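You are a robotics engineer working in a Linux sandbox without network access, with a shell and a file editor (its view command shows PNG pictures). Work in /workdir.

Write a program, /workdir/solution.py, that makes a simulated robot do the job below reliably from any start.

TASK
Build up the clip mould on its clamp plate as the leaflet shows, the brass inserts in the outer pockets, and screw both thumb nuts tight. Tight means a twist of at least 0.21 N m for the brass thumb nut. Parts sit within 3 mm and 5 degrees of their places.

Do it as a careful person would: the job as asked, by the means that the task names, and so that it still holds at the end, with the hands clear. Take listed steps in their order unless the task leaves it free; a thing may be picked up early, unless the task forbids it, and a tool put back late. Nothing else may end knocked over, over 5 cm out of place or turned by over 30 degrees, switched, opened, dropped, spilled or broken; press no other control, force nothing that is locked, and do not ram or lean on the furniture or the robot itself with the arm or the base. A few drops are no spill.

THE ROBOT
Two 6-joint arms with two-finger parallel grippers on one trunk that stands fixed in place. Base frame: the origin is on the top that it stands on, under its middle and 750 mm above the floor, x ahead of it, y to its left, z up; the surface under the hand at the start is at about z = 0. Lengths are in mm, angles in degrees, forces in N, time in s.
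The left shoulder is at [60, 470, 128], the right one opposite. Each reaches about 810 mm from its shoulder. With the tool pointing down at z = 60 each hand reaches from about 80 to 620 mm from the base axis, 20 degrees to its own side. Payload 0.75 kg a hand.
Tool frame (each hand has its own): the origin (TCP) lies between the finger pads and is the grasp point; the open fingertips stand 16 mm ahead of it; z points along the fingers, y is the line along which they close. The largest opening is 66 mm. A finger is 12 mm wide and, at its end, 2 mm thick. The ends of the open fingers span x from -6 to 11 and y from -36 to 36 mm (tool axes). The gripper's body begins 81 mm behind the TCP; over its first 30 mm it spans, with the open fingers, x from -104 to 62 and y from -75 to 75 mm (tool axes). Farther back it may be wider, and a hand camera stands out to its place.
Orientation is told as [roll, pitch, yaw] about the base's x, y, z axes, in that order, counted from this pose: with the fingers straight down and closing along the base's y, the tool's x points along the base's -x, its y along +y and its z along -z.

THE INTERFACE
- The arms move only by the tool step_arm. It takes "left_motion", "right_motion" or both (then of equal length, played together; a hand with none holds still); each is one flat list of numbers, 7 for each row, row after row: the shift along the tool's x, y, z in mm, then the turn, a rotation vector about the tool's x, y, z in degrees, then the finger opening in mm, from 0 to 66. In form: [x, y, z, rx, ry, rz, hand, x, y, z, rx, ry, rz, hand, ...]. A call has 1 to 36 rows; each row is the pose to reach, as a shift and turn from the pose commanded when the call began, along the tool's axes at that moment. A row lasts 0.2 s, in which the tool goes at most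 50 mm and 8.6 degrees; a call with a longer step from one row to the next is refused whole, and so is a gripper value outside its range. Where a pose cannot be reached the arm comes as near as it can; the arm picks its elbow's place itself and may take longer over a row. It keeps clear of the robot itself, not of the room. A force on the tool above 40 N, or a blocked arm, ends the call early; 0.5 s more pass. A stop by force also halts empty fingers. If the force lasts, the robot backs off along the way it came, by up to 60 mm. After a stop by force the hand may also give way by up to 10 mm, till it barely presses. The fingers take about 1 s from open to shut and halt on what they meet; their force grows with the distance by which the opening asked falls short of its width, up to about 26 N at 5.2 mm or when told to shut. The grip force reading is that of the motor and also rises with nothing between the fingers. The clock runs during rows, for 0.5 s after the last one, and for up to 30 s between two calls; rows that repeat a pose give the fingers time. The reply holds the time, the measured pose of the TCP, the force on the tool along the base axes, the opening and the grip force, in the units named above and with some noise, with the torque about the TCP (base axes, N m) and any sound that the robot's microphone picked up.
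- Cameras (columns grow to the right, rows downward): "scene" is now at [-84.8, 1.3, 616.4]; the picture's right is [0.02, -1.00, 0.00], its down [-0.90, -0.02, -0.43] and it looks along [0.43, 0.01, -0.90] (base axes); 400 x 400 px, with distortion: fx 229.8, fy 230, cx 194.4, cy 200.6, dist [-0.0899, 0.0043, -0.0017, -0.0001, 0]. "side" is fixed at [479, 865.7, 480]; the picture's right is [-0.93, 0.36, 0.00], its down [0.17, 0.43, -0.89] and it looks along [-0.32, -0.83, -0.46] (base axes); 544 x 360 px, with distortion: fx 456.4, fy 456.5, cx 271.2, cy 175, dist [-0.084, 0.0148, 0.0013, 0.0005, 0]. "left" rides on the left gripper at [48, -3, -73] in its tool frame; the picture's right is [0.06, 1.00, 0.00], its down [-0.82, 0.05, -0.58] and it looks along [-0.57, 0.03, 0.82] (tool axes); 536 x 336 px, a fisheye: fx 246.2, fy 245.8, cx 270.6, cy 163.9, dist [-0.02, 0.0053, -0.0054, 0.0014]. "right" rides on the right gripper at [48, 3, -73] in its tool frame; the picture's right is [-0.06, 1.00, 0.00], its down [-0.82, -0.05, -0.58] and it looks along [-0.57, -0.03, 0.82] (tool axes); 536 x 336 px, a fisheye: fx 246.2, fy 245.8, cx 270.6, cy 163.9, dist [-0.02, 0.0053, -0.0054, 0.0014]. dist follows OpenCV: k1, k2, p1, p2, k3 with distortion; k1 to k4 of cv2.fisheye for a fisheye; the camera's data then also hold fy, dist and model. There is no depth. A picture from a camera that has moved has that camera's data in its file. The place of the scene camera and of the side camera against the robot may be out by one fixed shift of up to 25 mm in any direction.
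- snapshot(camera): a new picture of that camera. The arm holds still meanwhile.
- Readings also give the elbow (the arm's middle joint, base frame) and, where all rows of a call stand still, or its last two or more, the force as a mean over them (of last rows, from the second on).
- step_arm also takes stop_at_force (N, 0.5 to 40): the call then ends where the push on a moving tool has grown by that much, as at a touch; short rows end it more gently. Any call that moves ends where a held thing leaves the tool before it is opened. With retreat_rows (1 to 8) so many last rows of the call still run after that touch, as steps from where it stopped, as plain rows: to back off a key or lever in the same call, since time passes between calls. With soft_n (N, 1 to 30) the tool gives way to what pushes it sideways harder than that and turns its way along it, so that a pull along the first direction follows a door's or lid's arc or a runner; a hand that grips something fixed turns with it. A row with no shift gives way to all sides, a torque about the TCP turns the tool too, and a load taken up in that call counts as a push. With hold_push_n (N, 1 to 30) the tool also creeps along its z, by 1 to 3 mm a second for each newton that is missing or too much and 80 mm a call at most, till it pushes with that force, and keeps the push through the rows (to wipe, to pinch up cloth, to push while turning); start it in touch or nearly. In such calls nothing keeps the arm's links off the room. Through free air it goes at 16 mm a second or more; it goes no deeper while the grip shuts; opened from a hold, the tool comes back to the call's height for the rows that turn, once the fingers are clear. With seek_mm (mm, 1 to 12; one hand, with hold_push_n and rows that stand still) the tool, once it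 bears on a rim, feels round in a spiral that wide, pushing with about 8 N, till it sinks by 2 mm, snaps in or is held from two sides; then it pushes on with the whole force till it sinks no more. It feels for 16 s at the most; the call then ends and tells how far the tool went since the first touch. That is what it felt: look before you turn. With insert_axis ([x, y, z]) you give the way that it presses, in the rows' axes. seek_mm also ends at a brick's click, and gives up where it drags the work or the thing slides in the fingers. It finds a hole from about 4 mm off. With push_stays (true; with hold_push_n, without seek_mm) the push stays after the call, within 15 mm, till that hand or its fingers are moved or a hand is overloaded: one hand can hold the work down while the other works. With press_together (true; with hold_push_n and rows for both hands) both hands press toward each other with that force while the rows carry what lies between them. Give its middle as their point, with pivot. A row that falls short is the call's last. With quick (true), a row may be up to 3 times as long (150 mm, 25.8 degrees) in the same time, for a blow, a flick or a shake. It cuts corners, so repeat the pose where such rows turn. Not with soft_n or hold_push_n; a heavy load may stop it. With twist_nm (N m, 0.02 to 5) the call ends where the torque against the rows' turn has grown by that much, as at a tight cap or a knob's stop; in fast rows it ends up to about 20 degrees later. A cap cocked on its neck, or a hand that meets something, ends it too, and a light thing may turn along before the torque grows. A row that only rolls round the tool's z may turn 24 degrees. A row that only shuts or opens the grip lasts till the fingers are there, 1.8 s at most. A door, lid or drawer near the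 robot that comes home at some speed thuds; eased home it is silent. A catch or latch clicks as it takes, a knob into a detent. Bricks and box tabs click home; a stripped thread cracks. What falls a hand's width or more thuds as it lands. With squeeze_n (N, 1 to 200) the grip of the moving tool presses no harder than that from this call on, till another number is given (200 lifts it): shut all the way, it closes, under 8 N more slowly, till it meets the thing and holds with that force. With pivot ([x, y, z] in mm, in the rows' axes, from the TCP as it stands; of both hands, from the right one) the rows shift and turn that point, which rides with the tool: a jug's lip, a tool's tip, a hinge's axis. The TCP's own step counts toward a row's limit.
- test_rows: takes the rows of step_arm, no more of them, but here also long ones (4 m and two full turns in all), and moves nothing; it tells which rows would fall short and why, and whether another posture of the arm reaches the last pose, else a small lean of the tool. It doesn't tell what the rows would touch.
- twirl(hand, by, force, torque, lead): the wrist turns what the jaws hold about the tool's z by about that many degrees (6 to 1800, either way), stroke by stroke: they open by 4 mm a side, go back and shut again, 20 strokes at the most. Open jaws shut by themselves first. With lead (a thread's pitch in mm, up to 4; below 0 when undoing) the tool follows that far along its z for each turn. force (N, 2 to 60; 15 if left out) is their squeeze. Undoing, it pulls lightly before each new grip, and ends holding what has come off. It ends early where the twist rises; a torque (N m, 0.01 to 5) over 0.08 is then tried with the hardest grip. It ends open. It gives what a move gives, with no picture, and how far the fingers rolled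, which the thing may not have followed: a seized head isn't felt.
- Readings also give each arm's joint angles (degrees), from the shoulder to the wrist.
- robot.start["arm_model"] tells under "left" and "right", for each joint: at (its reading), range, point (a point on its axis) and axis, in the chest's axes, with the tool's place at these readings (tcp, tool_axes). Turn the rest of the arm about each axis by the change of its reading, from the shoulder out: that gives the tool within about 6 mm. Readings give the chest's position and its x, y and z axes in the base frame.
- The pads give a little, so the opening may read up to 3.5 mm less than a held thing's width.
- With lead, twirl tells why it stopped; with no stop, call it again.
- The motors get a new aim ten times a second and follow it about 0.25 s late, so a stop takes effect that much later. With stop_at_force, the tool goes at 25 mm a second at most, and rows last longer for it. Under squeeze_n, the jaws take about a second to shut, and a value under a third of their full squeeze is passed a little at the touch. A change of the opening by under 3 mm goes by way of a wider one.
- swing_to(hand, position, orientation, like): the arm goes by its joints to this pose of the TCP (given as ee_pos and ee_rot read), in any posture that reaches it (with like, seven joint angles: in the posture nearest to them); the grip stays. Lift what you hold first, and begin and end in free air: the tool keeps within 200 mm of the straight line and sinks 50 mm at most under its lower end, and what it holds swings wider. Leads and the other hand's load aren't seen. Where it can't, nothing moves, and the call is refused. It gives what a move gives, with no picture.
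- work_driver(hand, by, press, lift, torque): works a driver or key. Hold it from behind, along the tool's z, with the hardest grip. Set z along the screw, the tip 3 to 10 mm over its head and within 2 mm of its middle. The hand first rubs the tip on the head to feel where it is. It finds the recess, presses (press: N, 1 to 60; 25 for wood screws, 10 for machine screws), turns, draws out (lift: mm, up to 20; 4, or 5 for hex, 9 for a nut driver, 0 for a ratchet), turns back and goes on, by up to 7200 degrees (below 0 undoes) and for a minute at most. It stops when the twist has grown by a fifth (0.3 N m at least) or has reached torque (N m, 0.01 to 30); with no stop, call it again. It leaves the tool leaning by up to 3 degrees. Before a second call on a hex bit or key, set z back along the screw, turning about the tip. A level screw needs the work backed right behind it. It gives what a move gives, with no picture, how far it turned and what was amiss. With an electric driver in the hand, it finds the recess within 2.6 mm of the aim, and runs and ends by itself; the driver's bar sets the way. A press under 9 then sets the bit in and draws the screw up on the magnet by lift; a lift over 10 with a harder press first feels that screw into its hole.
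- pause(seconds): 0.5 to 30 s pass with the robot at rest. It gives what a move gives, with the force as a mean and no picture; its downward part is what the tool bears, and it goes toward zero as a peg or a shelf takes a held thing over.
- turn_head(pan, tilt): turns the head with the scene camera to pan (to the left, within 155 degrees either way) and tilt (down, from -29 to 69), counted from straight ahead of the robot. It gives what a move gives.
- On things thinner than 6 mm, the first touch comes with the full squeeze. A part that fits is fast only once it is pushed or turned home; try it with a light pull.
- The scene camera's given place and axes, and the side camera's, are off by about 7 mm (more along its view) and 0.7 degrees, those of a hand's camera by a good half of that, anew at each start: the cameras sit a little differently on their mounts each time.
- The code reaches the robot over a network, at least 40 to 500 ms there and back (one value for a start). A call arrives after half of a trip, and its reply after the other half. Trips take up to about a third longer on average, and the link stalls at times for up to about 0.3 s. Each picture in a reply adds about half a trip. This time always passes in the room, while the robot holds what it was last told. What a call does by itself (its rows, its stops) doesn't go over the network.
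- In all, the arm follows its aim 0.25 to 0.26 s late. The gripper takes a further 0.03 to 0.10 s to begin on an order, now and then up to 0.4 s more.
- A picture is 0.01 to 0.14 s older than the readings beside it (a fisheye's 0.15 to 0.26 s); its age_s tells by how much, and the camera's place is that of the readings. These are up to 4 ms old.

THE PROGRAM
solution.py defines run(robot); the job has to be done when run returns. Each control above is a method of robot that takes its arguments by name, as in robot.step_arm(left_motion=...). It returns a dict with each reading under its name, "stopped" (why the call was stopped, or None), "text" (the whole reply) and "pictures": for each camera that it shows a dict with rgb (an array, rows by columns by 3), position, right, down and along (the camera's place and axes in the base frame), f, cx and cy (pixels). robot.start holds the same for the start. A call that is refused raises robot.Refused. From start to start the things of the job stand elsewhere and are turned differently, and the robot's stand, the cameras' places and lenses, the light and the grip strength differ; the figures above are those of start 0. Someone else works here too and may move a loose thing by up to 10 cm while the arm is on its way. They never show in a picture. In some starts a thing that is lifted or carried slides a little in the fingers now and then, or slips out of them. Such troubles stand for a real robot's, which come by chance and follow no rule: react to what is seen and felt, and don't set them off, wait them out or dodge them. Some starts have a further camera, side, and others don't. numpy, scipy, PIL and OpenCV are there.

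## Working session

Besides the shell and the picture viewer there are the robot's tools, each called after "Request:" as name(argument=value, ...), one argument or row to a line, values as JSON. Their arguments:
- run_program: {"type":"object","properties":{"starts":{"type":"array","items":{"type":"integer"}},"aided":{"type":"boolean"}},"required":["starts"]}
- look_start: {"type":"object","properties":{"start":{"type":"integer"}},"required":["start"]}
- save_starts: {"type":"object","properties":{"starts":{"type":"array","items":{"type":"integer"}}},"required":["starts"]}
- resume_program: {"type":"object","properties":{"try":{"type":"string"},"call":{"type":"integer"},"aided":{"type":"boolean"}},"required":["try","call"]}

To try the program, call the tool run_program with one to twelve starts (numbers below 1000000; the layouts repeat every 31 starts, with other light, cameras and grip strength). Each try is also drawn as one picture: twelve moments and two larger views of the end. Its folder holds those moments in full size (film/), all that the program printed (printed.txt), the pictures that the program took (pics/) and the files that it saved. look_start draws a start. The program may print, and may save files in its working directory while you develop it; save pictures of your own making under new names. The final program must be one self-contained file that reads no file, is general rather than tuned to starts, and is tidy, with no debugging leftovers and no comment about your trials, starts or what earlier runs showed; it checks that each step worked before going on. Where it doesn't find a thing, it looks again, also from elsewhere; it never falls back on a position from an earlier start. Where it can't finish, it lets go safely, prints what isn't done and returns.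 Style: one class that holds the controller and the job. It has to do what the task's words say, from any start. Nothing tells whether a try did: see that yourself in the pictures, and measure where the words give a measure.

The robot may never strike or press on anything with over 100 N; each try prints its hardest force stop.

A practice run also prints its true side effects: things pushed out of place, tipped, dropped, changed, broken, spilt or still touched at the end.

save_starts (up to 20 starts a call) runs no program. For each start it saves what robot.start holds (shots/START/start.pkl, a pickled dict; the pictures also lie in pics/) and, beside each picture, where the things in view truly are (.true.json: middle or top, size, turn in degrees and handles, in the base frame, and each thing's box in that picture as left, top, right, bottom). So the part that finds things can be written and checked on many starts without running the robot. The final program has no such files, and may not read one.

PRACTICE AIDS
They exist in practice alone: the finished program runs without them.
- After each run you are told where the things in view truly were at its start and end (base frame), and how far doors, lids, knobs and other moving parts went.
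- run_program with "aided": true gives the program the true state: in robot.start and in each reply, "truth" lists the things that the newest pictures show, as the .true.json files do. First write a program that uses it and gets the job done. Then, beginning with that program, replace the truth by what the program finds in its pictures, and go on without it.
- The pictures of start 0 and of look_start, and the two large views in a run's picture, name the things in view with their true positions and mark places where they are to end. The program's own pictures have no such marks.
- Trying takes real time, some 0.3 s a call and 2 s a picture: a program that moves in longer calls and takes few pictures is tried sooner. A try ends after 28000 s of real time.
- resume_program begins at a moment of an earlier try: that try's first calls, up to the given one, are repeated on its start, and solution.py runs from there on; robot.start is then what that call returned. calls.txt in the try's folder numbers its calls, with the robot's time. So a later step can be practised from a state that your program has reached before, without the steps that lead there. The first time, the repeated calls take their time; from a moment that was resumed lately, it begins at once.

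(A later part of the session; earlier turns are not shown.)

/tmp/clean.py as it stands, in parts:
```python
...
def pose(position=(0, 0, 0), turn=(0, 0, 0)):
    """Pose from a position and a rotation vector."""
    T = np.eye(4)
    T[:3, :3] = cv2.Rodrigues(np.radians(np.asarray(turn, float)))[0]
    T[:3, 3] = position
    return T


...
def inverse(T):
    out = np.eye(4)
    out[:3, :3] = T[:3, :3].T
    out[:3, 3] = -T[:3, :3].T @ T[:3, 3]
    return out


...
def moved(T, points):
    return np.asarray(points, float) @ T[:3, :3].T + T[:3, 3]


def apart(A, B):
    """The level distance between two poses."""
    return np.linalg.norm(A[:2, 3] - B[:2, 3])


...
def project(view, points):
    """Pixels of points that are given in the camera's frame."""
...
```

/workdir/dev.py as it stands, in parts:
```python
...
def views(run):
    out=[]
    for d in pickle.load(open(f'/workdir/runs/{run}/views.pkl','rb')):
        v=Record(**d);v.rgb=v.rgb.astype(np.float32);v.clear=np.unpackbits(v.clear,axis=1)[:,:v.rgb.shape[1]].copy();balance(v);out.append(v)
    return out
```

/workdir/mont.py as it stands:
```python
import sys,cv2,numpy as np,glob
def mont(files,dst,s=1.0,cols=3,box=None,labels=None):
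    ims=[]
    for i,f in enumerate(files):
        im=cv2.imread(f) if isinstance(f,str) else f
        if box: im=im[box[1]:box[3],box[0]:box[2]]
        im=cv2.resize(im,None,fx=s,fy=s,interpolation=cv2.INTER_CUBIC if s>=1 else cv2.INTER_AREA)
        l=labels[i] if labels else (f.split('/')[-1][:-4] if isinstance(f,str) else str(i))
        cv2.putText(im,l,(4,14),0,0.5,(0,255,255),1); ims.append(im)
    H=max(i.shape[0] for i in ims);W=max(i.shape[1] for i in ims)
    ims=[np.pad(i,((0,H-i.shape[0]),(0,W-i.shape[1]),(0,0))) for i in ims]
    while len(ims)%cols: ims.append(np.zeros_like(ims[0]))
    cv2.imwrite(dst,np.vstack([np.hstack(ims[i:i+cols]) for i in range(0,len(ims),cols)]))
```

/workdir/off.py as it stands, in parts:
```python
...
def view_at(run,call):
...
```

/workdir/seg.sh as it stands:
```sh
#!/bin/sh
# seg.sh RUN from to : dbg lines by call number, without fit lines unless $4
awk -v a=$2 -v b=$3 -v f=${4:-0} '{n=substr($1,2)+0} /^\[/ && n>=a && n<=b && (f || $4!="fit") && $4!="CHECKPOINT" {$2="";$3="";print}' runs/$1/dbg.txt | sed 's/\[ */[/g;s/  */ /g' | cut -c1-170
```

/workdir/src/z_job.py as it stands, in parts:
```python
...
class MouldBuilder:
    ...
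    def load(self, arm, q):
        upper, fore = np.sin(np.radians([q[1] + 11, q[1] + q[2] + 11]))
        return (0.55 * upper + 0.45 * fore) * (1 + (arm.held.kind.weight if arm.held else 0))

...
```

```bash
cd /workdir && grep -E 'plan|MISHAP|relay|held \[|inspect' runs/033_start106/dbg.txt | cut -c1-150; mkdir -p old/src_033 && cp src/*.py old/src_033/
```

```text
[8 42s 18c] plan cover plate left [354.  66.] cost 0.1 w 56.0 lean 0 turn 180 (0, 0, 68) q 0
[10 52s 18c] MISHAP RuntimeError('it lies the other way up')
[11 54s 18c] plan cover plate left [354.  66.] cost 57.8 w 56.0 lean 0 turn 0 (0, 0, 68) q 2
[14 72s 28c] plan cover plate left [354.  66.] cost 57.8 w 56.0 lean 0 turn 0 (0, 0, 68) q 2
[21 93s 28c] held [ -3.7   -0.04   0.68  -0.24 179.66  -0.13] seating inf turn 0 best 0.3 left
[21 94s 29c] relay [ 12.44 360.    60.   300.  ] 2
[29 127s 29c] plan cover plate right [360.  60.] cost 41.5 w 56.0 lean 45 turn 0 (0, 0, 68) q 2
[32 150s 43c] plan cover plate right [361.  60.] cost 41.5 w 56.0 lean 45 turn 0 (0, 0, 68) q 2
[41 186s 43c] held [ -10.21   -0.04    5.81   -0.28 -134.81   -0.35] seating inf turn 0 best 0.3 left
[41 187s 45c] relay [ 23.79 400.   -80.    90.  ] 1
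[51 233s 46c] plan cover plate left [397. -80.] cost 16.5 w 56.0 lean 45 turn 0 (0, 0, 68) q 1
[54 258s 56c] plan cover plate left [397. -80.] cost 16.5 w 56.0 lean 45 turn 0 (0, 0, 68) q 1
[61 288s 57c] MISHAP RuntimeError('it is not between the fingers as it should be')
[63 296s 57c] held [ -9.24   0.04  16.92 -69.24   0.14 166.04] seating 16.3 turn 180 best 0.3 left
[63 296s 57c] relay [ 12.46 360.   140.   270.  ] 0
[71 341s 58c] plan cover plate left [360. 141.] cost 0.1 w 56.0 lean 0 turn 0 (0, 0, 68) q 0
[74 362s 66c] plan cover plate left [361. 139.] cost 0.1 w 56.0 lean 0 turn 0 (0, 0, 68) q 0
[82 389s 67c] held [ 2.31 -0.2  21.53 -0.03  0.38 -0.17] seating 0.7 turn 180 best 0.3 left
[99 446s 67c] inspect cover plate 0.94 128 [-0.64 -0.03 -0.65 -0.12  0.66  0.05]
```

Request:
run_program(
  starts=[26,8,17,0,6,28,14,21],
)

```text
start 26: the program ran to its end; ended at 1976 s after 939 calls; force stops 0; side effects: none; picture: runs/034_start26/film.png
truly, at the start (base frame, mm): blue spacer block middle [242.0, 339.0, 17.0], turned -145.0 degrees; yellow return spring middle [182.0, 178.0, 12.0], turned -15.0 degrees; thick black washer middle [398.0, -193.0, 16.0], turned -91.0 degrees; blue spacer block middle [145.0, -7.0, 17.0], turned -69.0 degrees; yellow return spring middle [161.0, 46.0, 12.0], turned -27.0 degrees; thick black washer middle [397.0, -297.0, 16.0], turned -91.0 degrees; red ejector plate middle [346.0, 250.0, 29.0], turned 129.0 degrees; pocketed core plate middle [463.0, 248.0, 9.0], turned -101.0 degrees; brass core insert middle [223.0, -168.0, 8.0], turned -85.0 degrees; black core insert middle [297.0, -173.0, 8.0], turned -95.0 degrees; black core insert middle [112.0, -324.0, 8.0], turned 125.0 degrees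; brass core insert middle [304.0, -239.0, 8.0], turned -140.0 degrees; cavity cover plate middle [437.0, -50.0, 11.0], turned -57.0 degrees; copper sprue bush middle [492.0, -353.0, 12.0], turned 60.0 degrees; steel locating ring middle [135.0, -173.0, 5.0], turned -165.0 degrees; brass thumb nut middle [464.0, -290.0, 9.0], turned -59.0 degrees
truly, at the end (base frame, mm): blue spacer block middle [265.0, -66.0, 33.0], turned -90.0 degrees; yellow return spring middle [285.0, -1.0, 38.0], turned 45.0 degrees; thick black washer middle [264.0, -66.0, 92.0], turned -32.0 degrees; blue spacer block middle [265.0, 66.0, 33.0], turned -90.0 degrees; yellow return spring middle [246.0, 0.0, 38.0], turned -123.0 degrees; thick black washer middle [266.0, 66.0, 92.0], turned -38.0 degrees; red ejector plate middle [265.0, 0.0, 45.0], turned 90.0 degrees; pocketed core plate middle [265.0, 0.0, 59.0], turned -90.0 degrees; brass core insert middle [264.0, -41.0, 68.0], turned -90.0 degrees; black core insert middle [264.0, 17.0, 68.0], turned 90.0 degrees; brass core insert middle [265.0, 42.0, 68.0], turned -90.0 degrees; cavity cover plate middle [265.0, 0.0, 79.0], turned 90.0 degrees; copper sprue bush middle [264.0, 0.0, 91.0], turned -64.0 degrees; steel locating ring middle [264.0, 0.0, 95.0], turned -165.0 degrees; brass thumb nut middle [265.0, 66.0, 103.0], turned 2.0 degrees; brass thumb nut middle [265.0, -66.0, 103.0], turned -150.0 degrees
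The mould is built up and both thumb nuts are tight.

start 8: the program ran to its end; ended at 1471 s after 642 calls; force stops 0; side effects: none; picture: runs/034_start8/film.png
truly, at the start (base frame, mm): blue spacer block middle [420.0, 155.0, 17.0], turned -151.0 degrees; yellow return spring middle [223.0, 219.0, 12.0], turned -154.0 degrees; thick black washer middle [431.0, -163.0, 16.0], turned -98.0 degrees; blue spacer block middle [73.0, 143.0, 17.0], turned 128.0 degrees; yellow return spring middle [348.0, 189.0, 12.0], turned -6.0 degrees; thick black washer middle [417.0, -266.0, 16.0], turned -98.0 degrees; red ejector plate middle [140.0, 281.0, 29.0], turned 54.0 degrees; pocketed core plate middle [369.0, 333.0, 9.0], turned -87.0 degrees; brass core insert middle [105.0, -15.0, 8.0], turned -96.0 degrees; black core insert middle [301.0, -83.0, 8.0], turned -98.0 degrees; black core insert middle [194.0, -196.0, 8.0], turned -100.0 degrees; brass core insert middle [264.0, -194.0, 8.0], turned 159.0 degrees; cavity cover plate middle [319.0, 25.0, 11.0], turned 91.0 degrees; copper sprue bush middle [87.0, -225.0, 12.0], turned -134.0 degrees; steel locating ring middle [274.0, -311.0, 5.0], turned -118.0 degrees; brass thumb nut middle [170.0, -343.0, 9.0], turned 172.0 degrees
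truly, at the end (base frame, mm): blue spacer block middle [215.0, -16.0, 33.0], turned -90.0 degrees; yellow return spring middle [196.0, 49.0, 38.0], turned -81.0 degrees; thick black washer middle [273.0, -124.0, 12.0], turned 129.0 degrees; blue spacer block middle [215.0, 116.0, 33.0], turned 89.0 degrees; yellow return spring middle [234.0, 50.0, 38.0], turned 65.0 degrees; thick black washer middle [216.0, -16.0, 93.0], turned -22.0 degrees; red ejector plate middle [215.0, 50.0, 45.0], turned 90.0 degrees; pocketed core plate middle [215.0, 50.0, 59.0], turned -90.0 degrees; brass core insert middle [215.0, 91.0, 68.0], turned -90.0 degrees; black core insert middle [215.0, 66.0, 68.0], turned -90.0 degrees; black core insert middle [215.0, 32.0, 68.0], turned -90.0 degrees; brass core insert middle [215.0, 9.0, 68.0], turned -90.0 degrees; cavity cover plate middle [215.0, 50.0, 79.0], turned 90.0 degrees; copper sprue bush middle [216.0, 50.0, 91.0], turned -14.0 degrees; steel locating ring middle [216.0, 51.0, 95.0], turned 151.0 degrees; brass thumb nut middle [170.0, -343.0, 9.0], turned 172.0 degrees
Gave up: it is nowhere to be seen. Not in place: 1 x washer, 2 x thumb nut. Thumb nuts not tight: 2.

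start 17: the program ran to its end; ended at 788 s after 280 calls; force stops 0; side effects: none; picture: runs/034_start17/film.png
truly, at the start (base frame, mm): blue spacer block middle [135.0, 223.0, 17.0], turned -82.0 degrees; yellow return spring middle [313.0, 350.0, 12.0], turned -109.0 degrees; thick black washer middle [446.0, 70.0, 16.0], turned -82.0 degrees; blue spacer block middle [165.0, 334.0, 17.0], turned -107.0 degrees; yellow return spring middle [208.0, 241.0, 12.0], turned 3.0 degrees; thick black washer middle [461.0, -33.0, 16.0], turned -82.0 degrees; red ejector plate middle [342.0, 473.0, 29.0], turned 23.0 degrees; pocketed core plate middle [159.0, 602.0, 9.0], turned 164.0 degrees; brass core insert middle [140.0, 22.0, 8.0], turned -89.0 degrees; black core insert middle [345.0, 66.0, 8.0], turned -98.0 degrees; black core insert middle [111.0, 76.0, 8.0], turned -74.0 degrees; brass core insert middle [240.0, -85.0, 8.0], turned 161.0 degrees; cavity cover plate middle [441.0, 211.0, 11.0], turned -79.0 degrees; copper sprue bush middle [347.0, 135.0, 12.0], turned -68.0 degrees; steel locating ring middle [454.0, -150.0, 5.0], turned 79.0 degrees; brass thumb nut middle [111.0, -133.0, 9.0], turned -10.0 degrees
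truly, at the end (base frame, mm): blue spacer block middle [265.0, 134.0, 33.0], turned -90.0 degrees; yellow return spring middle [444.0, 355.0, 12.0], turned -171.0 degrees; thick black washer middle [446.0, 70.0, 16.0], turned -82.0 degrees; blue spacer block middle [265.0, 266.0, 33.0], turned -90.0 degrees; yellow return spring middle [285.0, 200.0, 38.0], turned 4.0 degrees; thick black washer middle [461.0, -33.0, 16.0], turned -82.0 degrees; red ejector plate middle [265.0, 200.0, 45.0], turned -90.0 degrees; pocketed core plate middle [159.0, 602.0, 9.0], turned 164.0 degrees; brass core insert middle [140.0, 22.0, 8.0], turned -89.0 degrees; black core insert middle [345.0, 66.0, 8.0], turned -98.0 degrees; black core insert middle [111.0, 76.0, 8.0], turned -74.0 degrees; brass core insert middle [240.0, -85.0, 8.0], turned 161.0 degrees; cavity cover plate middle [441.0, 211.0, 11.0], turned -79.0 degrees; copper sprue bush middle [347.0, 135.0, 12.0], turned -68.0 degrees; steel locating ring middle [454.0, -150.0, 5.0], turned 79.0 degrees; brass thumb nut middle [111.0, -133.0, 9.0], turned -10.0 degrees
Gave up: it would not work. Not in place: 1 x spring, 1 x core plate, 2 x brass insert, 2 x black insert, 1 x cover plate, 1 x sprue bush, 1 x locating ring, 2 x washer, 2 x thumb nut. Thumb nuts not tight: 2.

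start 0: the program ran to its end; ended at 1630 s after 497 calls; force stops 2, the hardest at 61 N; side effects: none; picture: runs/034_start0/film.png
truly, at the start (base frame, mm): blue spacer block middle [246.0, 312.0, 17.0], turned 83.0 degrees; yellow return spring middle [374.0, 81.0, 12.0], turned 87.0 degrees; thick black washer middle [442.0, -217.0, 16.0], turned -94.0 degrees; blue spacer block middle [117.0, 246.0, 17.0], turned 73.0 degrees; yellow return spring middle [192.0, 393.0, 12.0], turned -96.0 degrees; thick black washer middle [436.0, -320.0, 16.0], turned -94.0 degrees; red ejector plate middle [129.0, 45.0, 29.0], turned 103.0 degrees; pocketed core plate middle [368.0, 326.0, 9.0], turned -86.0 degrees; brass core insert middle [181.0, -133.0, 8.0], turned -84.0 degrees; black core insert middle [308.0, -179.0, 8.0], turned -106.0 degrees; black core insert middle [266.0, -273.0, 8.0], turned -105.0 degrees; brass core insert middle [290.0, -225.0, 8.0], turned -70.0 degrees; cavity cover plate middle [402.0, -75.0, 11.0], turned -166.0 degrees; copper sprue bush middle [108.0, -202.0, 12.0], turned -5.0 degrees; steel locating ring middle [450.0, -414.0, 5.0], turned 18.0 degrees; brass thumb nut middle [344.0, -357.0, 9.0], turned -36.0 degrees
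truly, at the end (base frame, mm): blue spacer block middle [265.0, -66.0, 33.0], turned 90.0 degrees; yellow return spring middle [246.0, 0.0, 38.0], turned -37.0 degrees; thick black washer middle [442.0, -217.0, 16.0], turned -94.0 degrees; blue spacer block middle [265.0, 66.0, 33.0], turned 90.0 degrees; yellow return spring middle [285.0, 1.0, 38.0], turned 9.0 degrees; thick black washer middle [436.0, -320.0, 16.0], turned -94.0 degrees; red ejector plate middle [265.0, 0.0, 45.0], turned 90.0 degrees; pocketed core plate middle [265.0, 0.0, 59.0], turned -90.0 degrees; brass core insert middle [266.0, -41.0, 68.0], turned -90.0 degrees; black core insert middle [305.0, -134.0, 8.0], turned -102.0 degrees; black core insert middle [266.0, -16.0, 68.0], turned -90.0 degrees; brass core insert middle [266.0, 41.0, 68.0], turned -90.0 degrees; cavity cover plate middle [403.0, -76.0, 11.0], turned -165.0 degrees; copper sprue bush middle [108.0, -202.0, 12.0], turned -5.0 degrees; steel locating ring middle [450.0, -414.0, 5.0], turned 18.0 degrees; brass thumb nut middle [344.0, -357.0, 9.0], turned -36.0 degrees
Gave up: the fingers have missed it. Not in place: 1 x black insert, 1 x cover plate, 1 x sprue bush, 1 x locating ring, 2 x washer, 2 x thumb nut. Thumb nuts not tight: 2.

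start 6: the program ran to its end; ended at 1735 s after 689 calls; force stops 0; side effects: none; picture: runs/034_start6/film.png
truly, at the start (base frame, mm): blue spacer block middle [429.0, 4.0, 17.0], turned 25.0 degrees; yellow return spring middle [76.0, -15.0, 12.0], turned 180.0 degrees; thick black washer middle [391.0, -244.0, 16.0], turned -119.0 degrees; blue spacer block middle [239.0, 146.0, 17.0], turned -71.0 degrees; yellow return spring middle [508.0, 148.0, 12.0], turned -58.0 degrees; thick black washer middle [340.0, -335.0, 16.0], turned -119.0 degrees; red ejector plate middle [129.0, 298.0, 29.0], turned -152.0 degrees; pocketed core plate middle [346.0, 286.0, 9.0], turned -132.0 degrees; brass core insert middle [56.0, -87.0, 8.0], turned -115.0 degrees; black core insert middle [334.0, -136.0, 8.0], turned -99.0 degrees; black core insert middle [190.0, -309.0, 8.0], turned -100.0 degrees; brass core insert middle [271.0, -260.0, 8.0], turned -50.0 degrees; cavity cover plate middle [341.0, 25.0, 11.0], turned 99.0 degrees; copper sprue bush middle [423.0, -155.0, 12.0], turned -171.0 degrees; steel locating ring middle [123.0, -123.0, 5.0], turned -9.0 degrees; brass thumb nut middle [104.0, -345.0, 9.0], turned 90.0 degrees
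truly, at the end (base frame, mm): blue spacer block middle [215.0, 16.0, 33.0], turned 90.0 degrees; yellow return spring middle [236.0, -51.0, 38.0], turned 37.0 degrees; thick black washer middle [391.0, -244.0, 16.0], turned -119.0 degrees; blue spacer block middle [215.0, -116.0, 33.0], turned -90.0 degrees; yellow return spring middle [196.0, -50.0, 38.0], turned -173.0 degrees; thick black washer middle [340.0, -335.0, 16.0], turned -119.0 degrees; red ejector plate middle [215.0, -50.0, 45.0], turned 90.0 degrees; pocketed core plate middle [215.0, -50.0, 59.0], turned 90.0 degrees; brass core insert middle [214.0, -91.0, 68.0], turned -90.0 degrees; black core insert middle [215.0, -34.0, 68.0], turned -90.0 degrees; black core insert middle [215.0, -68.0, 68.0], turned -90.0 degrees; brass core insert middle [215.0, -9.0, 68.0], turned -90.0 degrees; cavity cover plate middle [215.0, -50.0, 79.0], turned -90.0 degrees; copper sprue bush middle [403.0, -85.0, 16.0], turned 60.0 degrees; steel locating ring middle [123.0, -123.0, 5.0], turned -9.0 degrees; brass thumb nut middle [104.0, -345.0, 9.0], turned 90.0 degrees
Gave up: it is nowhere to be seen. Not in place: 1 x sprue bush, 1 x locating ring, 2 x washer, 2 x thumb nut. Thumb nuts not tight: 2.

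start 28: the program ran to its end; ended at 2135 s after 1068 calls; force stops 0; side effects: none; picture: runs/034_start28/film.png
truly, at the start (base frame, mm): blue spacer block middle [169.0, -86.0, 17.0], turned -104.0 degrees; yellow return spring middle [166.0, 215.0, 12.0], turned -108.0 degrees; thick black washer middle [473.0, -211.0, 16.0], turned -88.0 degrees; blue spacer block middle [158.0, 48.0, 17.0], turned 82.0 degrees; yellow return spring middle [370.0, 322.0, 12.0], turned 91.0 degrees; thick black washer middle [477.0, -315.0, 16.0], turned -88.0 degrees; red ejector plate middle [51.0, 318.0, 29.0], turned -100.0 degrees; pocketed core plate middle [418.0, 197.0, 9.0], turned -72.0 degrees; brass core insert middle [186.0, -150.0, 8.0], turned -90.0 degrees; black core insert middle [301.0, -169.0, 8.0], turned -99.0 degrees; black core insert middle [122.0, -186.0, 8.0], turned -107.0 degrees; brass core insert middle [271.0, -222.0, 8.0], turned -65.0 degrees; cavity cover plate middle [424.0, -9.0, 11.0], turned 131.0 degrees; copper sprue bush middle [360.0, -283.0, 12.0], turned 130.0 degrees; steel locating ring middle [384.0, -167.0, 5.0], turned -40.0 degrees; brass thumb nut middle [218.0, -253.0, 9.0], turned 167.0 degrees
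truly, at the end (base frame, mm): blue spacer block middle [265.0, 66.0, 33.0], turned 90.0 degrees; yellow return spring middle [284.0, 0.0, 38.0], turned -48.0 degrees; thick black washer middle [265.0, 65.0, 92.0], turned 36.0 degrees; blue spacer block middle [265.0, -66.0, 33.0], turned 90.0 degrees; thick black washer middle [265.0, -66.0, 92.0], turned -29.0 degrees; red ejector plate middle [265.0, 0.0, 45.0], turned -90.0 degrees; pocketed core plate middle [265.0, 0.0, 59.0], turned -90.0 degrees; brass core insert middle [265.0, 40.0, 68.0], turned 90.0 degrees; black core insert middle [265.0, 16.0, 68.0], turned -90.0 degrees; black core insert middle [265.0, -17.0, 68.0], turned -90.0 degrees; brass core insert middle [265.0, -41.0, 68.0], turned -90.0 degrees; cavity cover plate middle [265.0, 0.0, 79.0], turned 90.0 degrees; copper sprue bush middle [265.0, -1.0, 91.0], turned -162.0 degrees; steel locating ring middle [265.0, -1.0, 95.0], turned 17.0 degrees; brass thumb nut middle [265.0, 66.0, 103.0], turned -163.0 degrees; brass thumb nut middle [265.0, -66.0, 103.0], turned -117.0 degrees
The mould is built up and both thumb nuts are tight.

start 14: the program ran to its end; ended at 2314 s after 994 calls; force stops 1, the hardest at 40 N; side effects: mould core1 was dropped, not set down; mould sprue was dropped, not set down; mould ejector was dropped, not set down; picture: runs/034_start14/film.png
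truly, at the start (base frame, mm): blue spacer block middle [75.0, 295.0, 17.0], turned 96.0 degrees; yellow return spring middle [134.0, 239.0, 12.0], turned -100.0 degrees; thick black washer middle [444.0, -102.0, 16.0], turned -83.0 degrees; blue spacer block middle [611.0, 283.0, 17.0], turned -16.0 degrees; yellow return spring middle [178.0, 262.0, 12.0], turned -111.0 degrees; thick black washer middle [457.0, -205.0, 16.0], turned -83.0 degrees; red ejector plate middle [334.0, 383.0, 29.0], turned -40.0 degrees; pocketed core plate middle [450.0, 300.0, 9.0], turned -87.0 degrees; brass core insert middle [107.0, -87.0, 8.0], turned 62.0 degrees; black core insert middle [349.0, -184.0, 8.0], turned -163.0 degrees; black core insert middle [105.0, -141.0, 8.0], turned -62.0 degrees; brass core insert middle [416.0, -285.0, 8.0], turned 0.0 degrees; cavity cover plate middle [399.0, 93.0, 11.0], turned -72.0 degrees; copper sprue bush middle [405.0, -38.0, 12.0], turned -66.0 degrees; steel locating ring middle [151.0, 30.0, 5.0], turned -122.0 degrees; brass thumb nut middle [343.0, -347.0, 9.0], turned 107.0 degrees
truly, at the end (base frame, mm): blue spacer block middle [265.0, 116.0, 33.0], turned 90.0 degrees; yellow return spring middle [245.0, 49.0, 38.0], turned -143.0 degrees; thick black washer middle [265.0, 116.0, 92.0], turned 6.0 degrees; blue spacer block middle [265.0, -16.0, 33.0], turned 90.0 degrees; yellow return spring middle [285.0, 49.0, 38.0], turned -58.0 degrees; thick black washer middle [265.0, -16.0, 92.0], turned -9.0 degrees; red ejector plate middle [265.0, 50.0, 45.0], turned -90.0 degrees; pocketed core plate middle [265.0, 50.0, 59.0], turned -90.0 degrees; brass core insert middle [264.0, 10.0, 68.0], turned 90.0 degrees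; black core insert middle [265.0, 67.0, 68.0], turned 90.0 degrees; black core insert middle [264.0, 34.0, 68.0], turned -90.0 degrees; brass core insert middle [264.0, 92.0, 68.0], turned 90.0 degrees; cavity cover plate middle [265.0, 50.0, 79.0], turned -90.0 degrees; copper sprue bush middle [265.0, 50.0, 91.0], turned 137.0 degrees; steel locating ring middle [265.0, 50.0, 95.0], turned -62.0 degrees; brass thumb nut middle [265.0, 116.0, 103.0], turned 149.0 degrees
The mould is built up and both thumb nuts are tight.

start 21: the program ran to its end; ended at 2256 s after 929 calls; force stops 0; side effects: mould riser0 was dropped, not set down; mould core1 was dropped, not set down; mould core3 was dropped, not set down; mould core0 was dropped, not set down; picture: runs/034_start21/film.png
truly, at the start (base frame, mm): blue spacer block middle [13.0, 186.0, 17.0], turned -124.0 degrees; yellow return spring middle [430.0, 268.0, 12.0], turned 92.0 degrees; thick black washer middle [412.0, -124.0, 16.0], turned -97.0 degrees; blue spacer block middle [121.0, 217.0, 17.0], turned -17.0 degrees; yellow return spring middle [389.0, 203.0, 12.0], turned 151.0 degrees; thick black washer middle [399.0, -227.0, 16.0], turned -97.0 degrees; red ejector plate middle [334.0, 295.0, 29.0], turned -154.0 degrees; pocketed core plate middle [309.0, 461.0, 9.0], turned -32.0 degrees; brass core insert middle [109.0, 7.0, 8.0], turned -55.0 degrees; black core insert middle [268.0, -103.0, 8.0], turned -116.0 degrees; black core insert middle [281.0, -176.0, 8.0], turned -65.0 degrees; brass core insert middle [460.0, -340.0, 8.0], turned -77.0 degrees; cavity cover plate middle [368.0, -38.0, 11.0], turned 1.0 degrees; copper sprue bush middle [347.0, 63.0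, 12.0], turned 83.0 degrees; steel locating ring middle [485.0, -238.0, 5.0], turned 173.0 degrees; brass thumb nut middle [296.0, -264.0, 9.0], turned 154.0 degrees
truly, at the end (base frame, mm): 
The mould is built up and both thumb nuts are tight.
```

```bash
cd /workdir; for s in 17 0; do echo == $s; grep -E 'plan|MISHAP|relay|held \[|DROPPED|STOPPED|opening|gripping|=====|set down' runs/034_start$s/dbg.txt | sed 's/ [0-9]*s [0-9]*c\]/]/;s/  */ /g' | cut -c1-125 | tail -62; done
```

```text
== 17
[139] plan spring left [207. 243.] cost 1.8 w 14.0 lean 0 turn 0 (0, -20, 25.5) q 0
[142] gripping at [-1.07 -0.36 -0.58 -0.01 -0.18 -0.14]
[143] opening 13.0 14.0
[145] held [ 4.59 -0.15 27.98 -0.04 -0.16 -0.02] seating 1.6 turn 270 best 2.3 left
[156] ===== spring
[158] plan spring left [367. 163.] cost 10.7 w 14.0 lean 12 turn 60 (0, 20, 25.5) q 0
[160] plan spring left [367. 164.] cost 12.7 w 14.0 lean 12 turn 60 (0, 20, 25.5) q 0
[162] MISHAP RuntimeError('it is not where it was')
[165] MISHAP RuntimeError('no hand can get at it')
 at ['persist', 'step', 'fetch', 'plan']
[168] MISHAP RuntimeError('no hand can get at it')
 at ['persist', 'step', 'fetch', 'plan']
[171] MISHAP RuntimeError('no hand can get at it')
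 at ['persist', 'step', 'fetch', 'plan']
[174] MISHAP RuntimeError('no hand can get at it')
 at ['persist', 'step', 'fetch', 'plan']
[177] plan spring left [372. 155.] cost 46.1 w 14.0 lean 25 turn 180 (0, 20, 25.5) q 1
[179] plan spring left [373. 155.] cost 45.5 w 14.0 lean 25 turn 180 (0, 20, 25.5) q 1
[188] gripping at [ 0.33 -0.75 -7.79 -0.08 -0.45 -0.13]
[189] opening 12.2 14.0
[191] held [-11.93 -0.31 22.96 -0.07 -73.3 -0.02] seating inf turn 0 best 2.5 left
[191] relay [ 17.07 340. 360. 30. ] 1
[195] set down [ 3.8 -0.41 0.32 -0.27 -0.2 0.15]
[198] plan spring left [340. 360.] cost 17.0 w 14.0 lean 45 turn 0 (0, 20, 25.5) q 1
[200] plan spring left [338. 357.] cost 17.0 w 14.0 lean 45 turn 0 (0, 20, 25.5) q 1
[202] MISHAP RuntimeError('it is not where it was')
[205] MISHAP RuntimeError('no hand can get at it')
 at ['persist', 'step', 'fetch', 'plan']
[208] plan spring left [361. 265.] cost 17.1 w 14.0 lean 45 turn 0 (0, 20, 25.5) q 1
[210] plan spring left [361. 265.] cost 17.1 w 14.0 lean 45 turn 0 (0, 20, 25.5) q 1
[212] MISHAP RuntimeError('it is not where it was')
[215] plan spring left [361. 265.] cost 17.1 w 14.0 lean 45 turn 0 (0, 20, 25.5) q 1
[217] plan spring left [361. 265.] cost 17.1 w 14.0 lean 45 turn 0 (0, 20, 25.5) q 1
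[219] MISHAP RuntimeError('it is not where it was')
[222] MISHAP RuntimeError('no hand can get at it')
 at ['persist', 'step', 'fetch', 'plan']
[225] plan spring left [361. 259.] cost 6.5 w 14.0 lean 45 turn 180 (0, 20, 25.5) q 1
[227] MISHAP RuntimeError('no hand can get at it')
 at ['persist', 'step', 'fetch', 'plan']
[230] plan spring left [361. 265.] cost 17.1 w 14.0 lean 45 turn 0 (0, 20, 25.5) q 1
[232] plan spring left [361. 265.] cost 17.1 w 14.0 lean 45 turn 0 (0, 20, 25.5) q 1
[236] gripping at [-0.16 1.25 0.06 0.02 -0.15 -0.03]
[237] opening 12.2 14.0
[239] held [ -6.31 -0.09 26.64 0.03 -45.12 -0.03] seating 11.9 turn 270 best 2.5 left
[239] relay [ 12.63 440. 360. 30. ] 0
[243] set down [ 0.47 -2.01 0.69 -0.36 -0.22 -0.21]
[246] plan spring left [441. 358.] cost 0.0 w 14.0 lean 0 turn 330 (0, 20, 25.5) q 0
[248] plan spring left [441. 359.] cost 0.0 w 14.0 lean 0 turn 330 (0, 20, 25.5) q 0
[251] gripping at [-0.71 0.33 -0.3 0.01 0.02 -0.05]
[252] opening 12.7 14.0
[254] held [ 4.34 -0.14 28.08 0.1 0.02 -0.02] seating 1.9 turn 90 best 2.5 left
[255] DROPPED spring 3 [438. 346. 171.]
[255] MISHAP RuntimeError('dropped')
[260] MISHAP RuntimeError('no hand can get at it')
 at ['persist', 'step', 'fetch', 'plan']
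[263] plan spring left [442. 377.] cost 17.1 w 14.0 lean 45 turn 0 (0, 20, 25.5) q 1
[265] plan spring left [442. 377.] cost 17.1 w 14.0 lean 45 turn 0 (0, 20, 25.5) q 1
[268] gripping at [ 0.03 -0.27 0.22 -0.08 -0.11 0.38]
[269] opening 12.2 14.0
[271] held [ -6.25 -0.03 27.06 -0.04 -44.98 0.02] seating 11.8 turn 270 best 2.5 left
[271] relay [ 12.6 440. 360. 30. ] 0
[275] set down [ 1.77 -0.9 -0.26 -0.08 -0.49 0.13]
== 0
[338] ===== black insert
[338] plan black insert right [ 307. -179.] cost 0.1 w 34.0 lean 0 turn 0 (-17, 0, 60) q 0
[341] plan black insert right [ 308. -179.] cost 0.1 w 34.0 lean 0 turn 0 (-17, 0, 60) q 0
[344] gripping at [ 0.22 -0.52 -0.19 -0.05 0.25 -0.17]
[345] opening 33.8 34.0
[347] held [ 3.35 -0.25 25.43 -0.21 0.67 -0. ] seating 5.8 turn 0 best 5.4 right
[348] DROPPED black insert 7 [291. -71. 175.]
[348] MISHAP RuntimeError('dropped')
[351] plan black insert right [ 265. -274.] cost 0.1 w 34.0 lean 0 turn 0 (-17, 0, 60) q 0
[353] plan black insert right [ 266. -273.] cost 0.1 w 34.0 lean 0 turn 0 (-17, 0, 60) q 0
[356] gripping at [ 0.18 -0.4 -1.06 0.07 0.15 0.47]
[357] opening 33.8 34.0
[359] held [ 3.28 -0.27 26.62 -0.14 0.57 -0.24] seating 4.2 turn 0 best 5.4 right
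[371] ===== black insert
[375] plan black insert left [302. 54.] cost 24.2 w 34.0 lean 45 turn 0 (17, 0, 60) q 1
[378] MISHAP RuntimeError('it is not where it was')
[383] plan black insert right [ 307. -135.] cost 1.0 w 34.0 lean 0 turn 0 (17, 0, 60) q 0
[386] MISHAP RuntimeError('it is not where it was')
[387] plan black insert left [261. 89.] cost 17.3 w 34.0 lean 45 turn 0 (17, 0, 60) q 1
[390] plan black insert left [273. 73.] cost 26.0 w 34.0 lean 45 turn 0 (17, 0, 60) q 1
[400] gripping at [ 4.74 -0.7 -2.33 0.46 0.67 -0.63]
[401] opening 0.0 34.0
[402] STOPPED step_arm stopped in row 1 (left hand): the force on the tool passed its limit at 58 N (the readings are from af
[402] MISHAP RuntimeError('stopped in row 1 (left hand): the force on the tool passed its limit at 58 N (the readings are fro
[407] plan black insert left [241. 86.] cost 22.8 w 34.0 lean 45 turn 0 (17, 0, 60) q 1
[409] MISHAP RuntimeError('it is not where it was')
[410] plan black insert left [252. 99.] cost 29.8 w 34.0 lean 45 turn 0 (17, 0, 60) q 1
[412] plan black insert left [248. 97.] cost 18.3 w 34.0 lean 45 turn 0 (17, 0, 60) q 1
[414] MISHAP RuntimeError('it is not where it was')
[415] plan black insert left [226. 16.] cost 41.4 w 34.0 lean 0 turn 180 (17, 0, 60) q 1
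[418] MISHAP RuntimeError('it is not where it was')
[421] plan black insert right [248. 88.] cost 30.6 w 34.0 lean 45 turn 180 (17, 0, 60) q 1
[424] MISHAP RuntimeError('it is not where it was')
[425] plan black insert right [229. -14.] cost 49.7 w 34.0 lean 12 turn 180 (17, 0, 60) q 1
[428] MISHAP RuntimeError('no hand can get at it')
 at ['persist', 'step', 'fetch', 'plan']
[429] plan black insert left [226. 21.] cost 43.7 w 34.0 lean 0 turn 180 (17, 0, 60) q 1
[434] plan black insert right [236. 36.] cost 31.3 w 34.0 lean 45 turn 180 (17, 0, 60) q 1
[439] MISHAP RuntimeError('it is not where it was')
[440] MISHAP RuntimeError('no hand can get at it')
 at ['persist', 'step', 'fetch', 'plan']
[443] plan black insert right [225. -13.] cost 35.9 w 34.0 lean 45 turn 180 (17, 0, 60) q 1
[445] plan black insert right [235. -15.] cost 30.7 w 34.0 lean 45 turn 180 (17, 0, 60) q 1
[454] gripping at [-6.41 2.77 4.46 -1.06 -0.62 -0.27]
[455] opening 0.0 34.0
[456] MISHAP RuntimeError('the fingers have missed it')
[459] plan black insert right [226. -30.] cost 23.8 w 34.0 lean 45 turn 180 (17, 0, 60) q 1
[461] MISHAP RuntimeError('it is not where it was')
[464] plan black insert right [224. -11.] cost 36.4 w 34.0 lean 45 turn 180 (17, 0, 60) q 1
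[466] plan black insert right [235. -16.] cost 30.3 w 34.0 lean 45 turn 180 (17, 0, 60) q 1
[476] gripping at [ 10.17 -5.65 -17.81 1.76 0.86 0.2 ]
[477] STOPPED step_arm stopped in row 1 (right hand): the force on the tool passed its limit at 61 N (the readings are from a
[477] MISHAP RuntimeError('stopped in row 1 (right hand): the force on the tool passed its limit at 61 N (the readings are fr
[480] MISHAP RuntimeError('no hand can get at it')
 at ['persist', 'step', 'fetch', 'plan']
[483] plan black insert right [255. -88.] cost 21.3 w 34.0 lean 45 turn 180 (17, 0, 60) q 1
[485] MISHAP RuntimeError('it is not where it was')
[486] plan black insert right [ 267. -102.] cost 29.0 w 34.0 lean 45 turn 180 (17, 0, 60) q 1
[488] plan black insert right [ 288. -101.] cost 18.8 w 34.0 lean 45 turn 180 (17, 0, 60) q 1
[493] gripping at [ 0.3 -0.52 -0.5 0. 0.02 -0.21]
[494] opening 0.0 34.0
[495] MISHAP RuntimeError('the fingers have missed it')
```

```bash
cd /workdir && for s in 8 6; do echo == $s; grep -E 'plan|MISHAP|relay|held \[|DROPPED|STOPPED|opening|=====|set down' runs/034_start$s/dbg.txt | sed 's/ [0-9]*s [0-9]*c\]/]/;s/  */ /g' | cut -c1-125 | tail -14; done; for s in 26 28 14 21 8 6 0 17; do echo $s drops $(grep -c DROPPED runs/034_start$s/dbg.txt) mishaps $(grep -c MISHAP runs/034_start$s/dbg.txt) $(tail -1 runs/034_start$s/dbg.txt | cut -d']' -f1); done
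```

```text
== 8
[498] ===== washer
[498] plan washer right [ 430. -164.] cost 5.1 w 26.0 lean 0 turn 0 (66.0, 0, 90) q 0
[500] plan washer right [ 430. -165.] cost 5.1 w 26.0 lean 0 turn 0 (66.0, 0, 90) q 0
[510] opening 24.3 26.0
[512] held [ 3.45 0.1 18.26 -0.08 -0.36 -0.04] seating inf turn 0 best 6.8 left
[512] relay [ 1.1 120. -40. 60. ] 0
[513] STOPPED step_arm stopped in row 15 (right hand): the held thing left the tool; the commanded pose is now the measured o
[513] MISHAP RuntimeError('stopped in row 15 (right hand): the held thing left the tool; the commanded pose is now the measur
[522] plan washer right [ 259. -398.] cost 10.8 w 26.0 lean 25 turn 270 (66.0, 0, 90) q 0
[524] MISHAP RuntimeError('it is not where it was')
[537] plan washer right [ 259. -398.] cost 10.9 w 26.0 lean 25 turn 270 (66.0, 0, 90) q 0
[539] MISHAP RuntimeError('it is not where it was')
[552] plan washer right [ 259. -397.] cost 10.7 w 26.0 lean 25 turn 270 (66.0, 0, 90) q 0
[554] MISHAP RuntimeError('it is not where it was')
== 6
[508] plan sprue bush right [353. -98.] cost 37.3 w 24.0 lean 45 turn 180 (0, 0, 78.5) q 2
[513] MISHAP RuntimeError('it is not where it was')
[516] plan sprue bush left [348. -96.] cost 39.0 w 24.0 lean 25 turn 90 (0, 0, 78.5) q 2
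[519] plan sprue bush right [348. -93.] cost 36.7 w 24.0 lean 45 turn 300 (0, 0, 78.5) q 2
[522] MISHAP RuntimeError('it is not where it was')
[571] plan sprue bush right [349. -99.] cost 34.9 w 24.0 lean 45 turn 330 (0, 0, 78.5) q 2
[573] plan sprue bush right [352. -98.] cost 37.5 w 24.0 lean 45 turn 330 (0, 0, 78.5) q 2
[578] opening 21.9 24.0
[580] held [ -11.18 -0.32 13.5 -0.29 -127.51 -0.14] seating inf turn 0 best 4.7 right
[580] relay [ 21.97 400. -100. 90. ] 1
[584] set down [-5.19 -1.1 1.96 0.04 -0.64 -0.51]
[587] plan sprue bush left [401. -98.] cost 16.5 w 24.0 lean 45 turn 0 (0, 0, 78.5) q 1
[590] plan sprue bush left [405. -93.] cost 16.5 w 24.0 lean 45 turn 0 (0, 0, 78.5) q 1
[592] MISHAP RuntimeError('it is not where it was')
26 drops 9 mishaps 13 0.4
28 drops 7 mishaps 21 [1062 3771s 474c
14 drops 5 mishaps 15 [988 3965s 613c
21 drops 9 mishaps 16 [923 3961s 676c
8 drops 4 mishaps 18 at ['work', 'assemble', 'add', 'add', 'persist', 'step', 'fetch'
6 drops 5 mishaps 9 at ['work', 'assemble', 'add', 'add', 'persist', 'step', 'fetch'
0 drops 3 mishaps 21 at ['work', 'assemble', 'add', 'add', 'persist'
17 drops 2 mishaps 14 at ['work', 'assemble', 'add', 'add', 'persist'
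```

```bash
cd /workdir && ./seg.sh 034_start0 383 387 1; ./seg.sh 034_start17 158 165 1;  ./seg.sh 034_start17 200 214 1 | grep -v travel; python ov.py 034_start0 378,386,390,409,445,488 0.95 0,0,536,336 3; cp v/a.png v/b.png; python ov.py 034_start17 160,162,165,200,202,210,212,227,260 1.4 90,0,450,260 3
```

```text
[383 plan black insert right [307. -135.] cost 1.0 w 34.0 lean 0 turn 0 (17, 0, 60) q 0
[386 fit 192 moved [-1.3 1.5 -0.1 0. 0. -0.5] share 0.51 n 47 rms 0.35 stray 0.3
[386 MISHAP RuntimeError('it is not where it was')
[387 plan black insert left [261. 89.] cost 17.3 w 34.0 lean 45 turn 0 (17, 0, 60) q 1
[158 plan spring left [367. 163.] cost 10.7 w 14.0 lean 12 turn 60 (0, 20, 25.5) q 0
[160 fit 72 moved [-0.4 1.1 0.5 2.9 1.9 0. ] share 0.65 n 28 rms 0.54 stray 0.5
[160 plan spring left [367. 164.] cost 12.7 w 14.0 lean 12 turn 60 (0, 20, 25.5) q 0
[162 fit 72 moved [-1. -1. -1.9 2.9 0.3 -0.1] share 0.50 n 22 rms 0.45 stray 0.6
[162 MISHAP RuntimeError('it is not where it was')
[165 MISHAP RuntimeError('no hand can get at it')
[200 fit 72 moved [-4.1 -1.4 -0.1 -0. -0. -0.2] share 0.68 n 22 rms 0.34 stray 0.5
[200 plan spring left [338. 357.] cost 17.0 w 14.0 lean 45 turn 0 (0, 20, 25.5) q 1
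[202 fit 72 moved [0. 0. 0. 0. 0. 0.] share 0.00 n 0 rms 0.00 stray 0.0
[202 MISHAP RuntimeError('it is not where it was')
[205 MISHAP RuntimeError('no hand can get at it')
[208 plan spring left [361. 265.] cost 17.1 w 14.0 lean 45 turn 0 (0, 20, 25.5) q 1
[210 fit 72 moved [-0.3 0.2 -0.1 0. -0. 0.3] share 0.70 n 23 rms 0.46 stray 0.1
[210 plan spring left [361. 265.] cost 17.1 w 14.0 lean 45 turn 0 (0, 20, 25.5) q 1
[212 fit 72 moved [0.1 0.4 -0.2 0. -0. 0.8] share 0.55 n 20 rms 0.36 stray 0.6
[212 MISHAP RuntimeError('it is not where it was')
```

View /workdir/v/b.png

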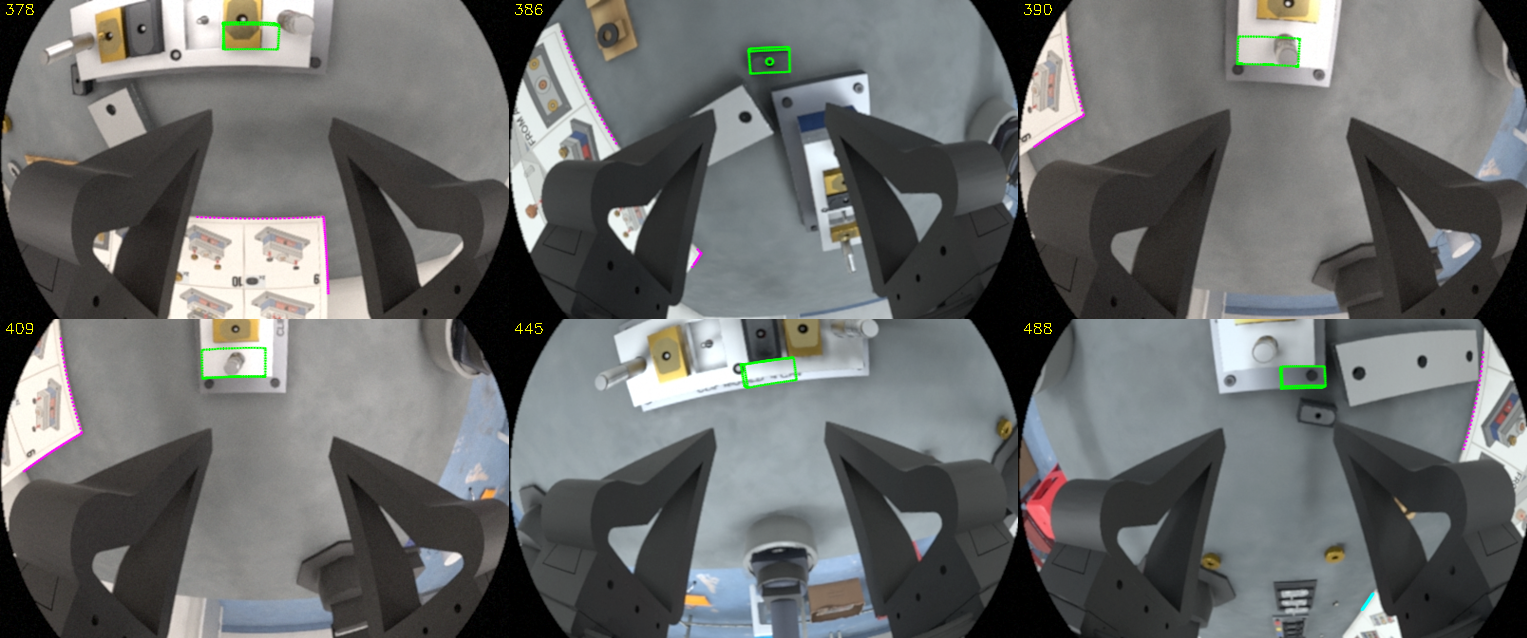

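View /workdir/v/a.png

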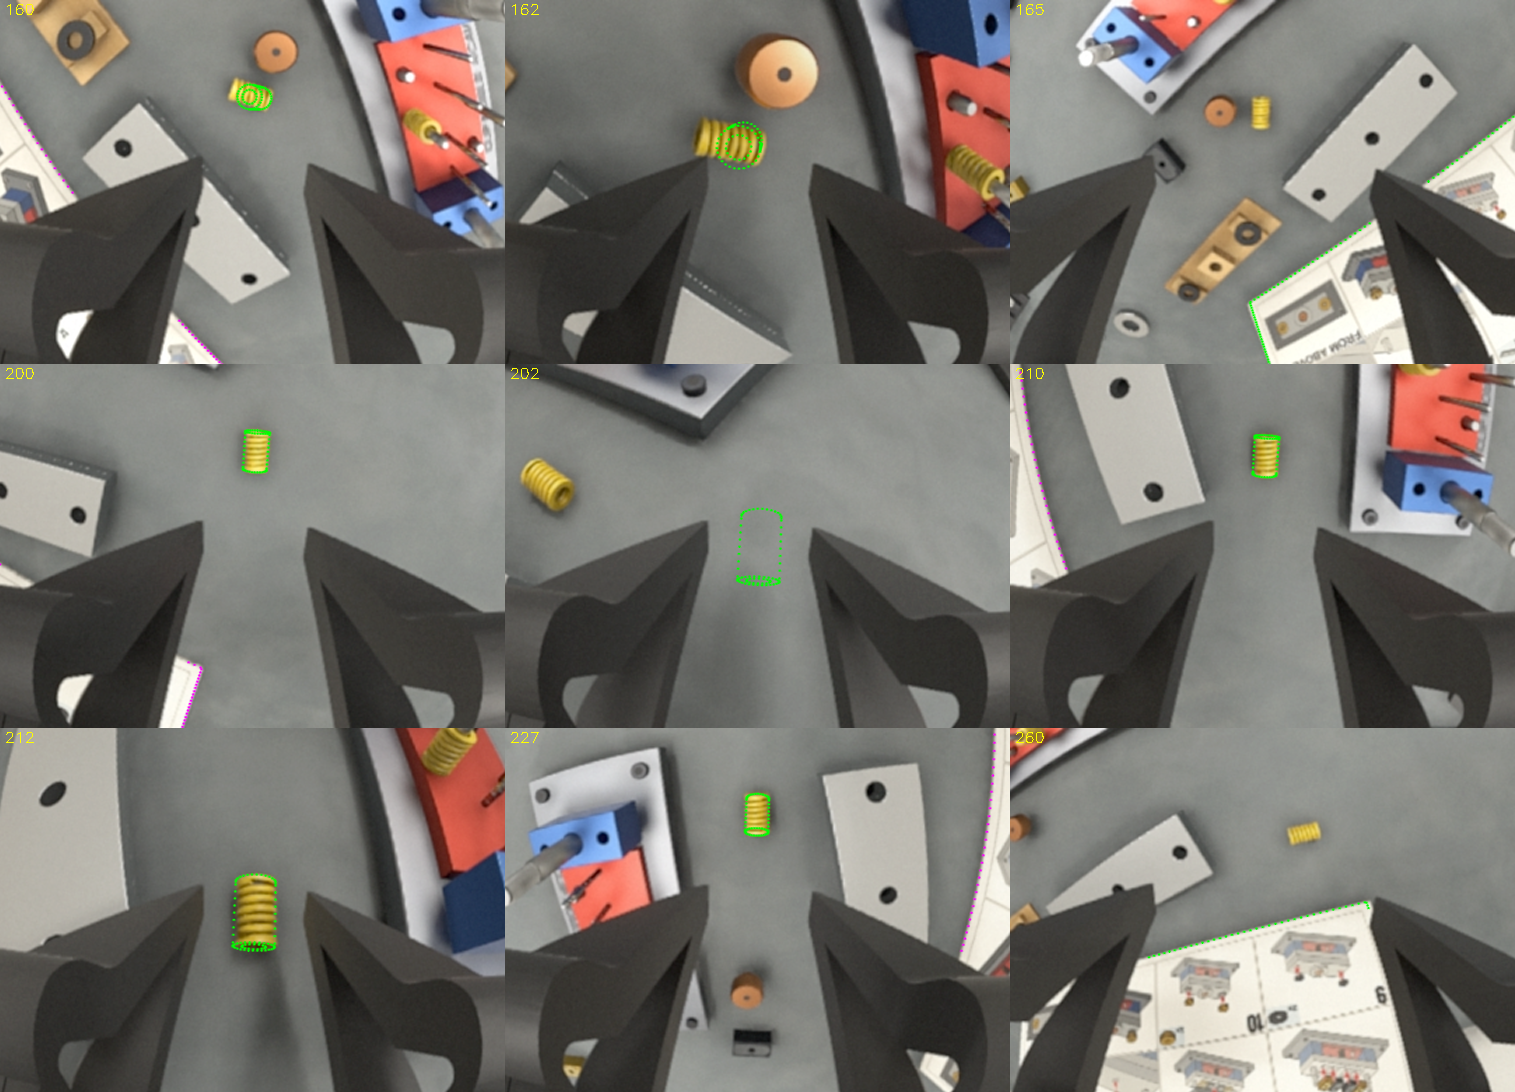

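```bash
cd /workdir && python - <<'EOF'
from off import *
from mont import mont
out=[];lab=[]
for run,true,lo in (('034_start8',(273,-124,12),513),('034_start6',(403,-85,16),585)):
    V=[v for v in pickle.load(open(f'runs/{run}/views.pkl','rb')) if v['call']>lo and apart(v['T'],pose(true))<170]
    print(run,[v['call'] for v in V])
    for d in V[:6]:
        v=view_at(run,d['call']);im=cv2.resize((255*(v.rgb/255)**.8).astype(np.uint8)[...,::-1].copy(),None,fx=3,fy=3,interpolation=cv2.INTER_CUBIC)
        c=(project(v,moved(inverse(v.T),true))*3).astype(int);im=np.pad(im,((120,120),(120,120),(0,0)));c=np.clip(c,0,(1607,1007))
        out.append(im[c[1]:c[1]+240,c[0]:c[0]+240].copy());lab.append(str(d['call']))
mont(out,'v/a.png',1,6,labels=lab)
EOF
```

```text
034_start8 [518, 520, 533, 535, 548, 550, 563, 565, 574, 595, 597, 599, 613, 621, 623, 625, 636]
034_start6 [590, 592, 596, 598, 600, 603, 610, 612, 621, 625, 644, 646, 660, 668, 683]
```

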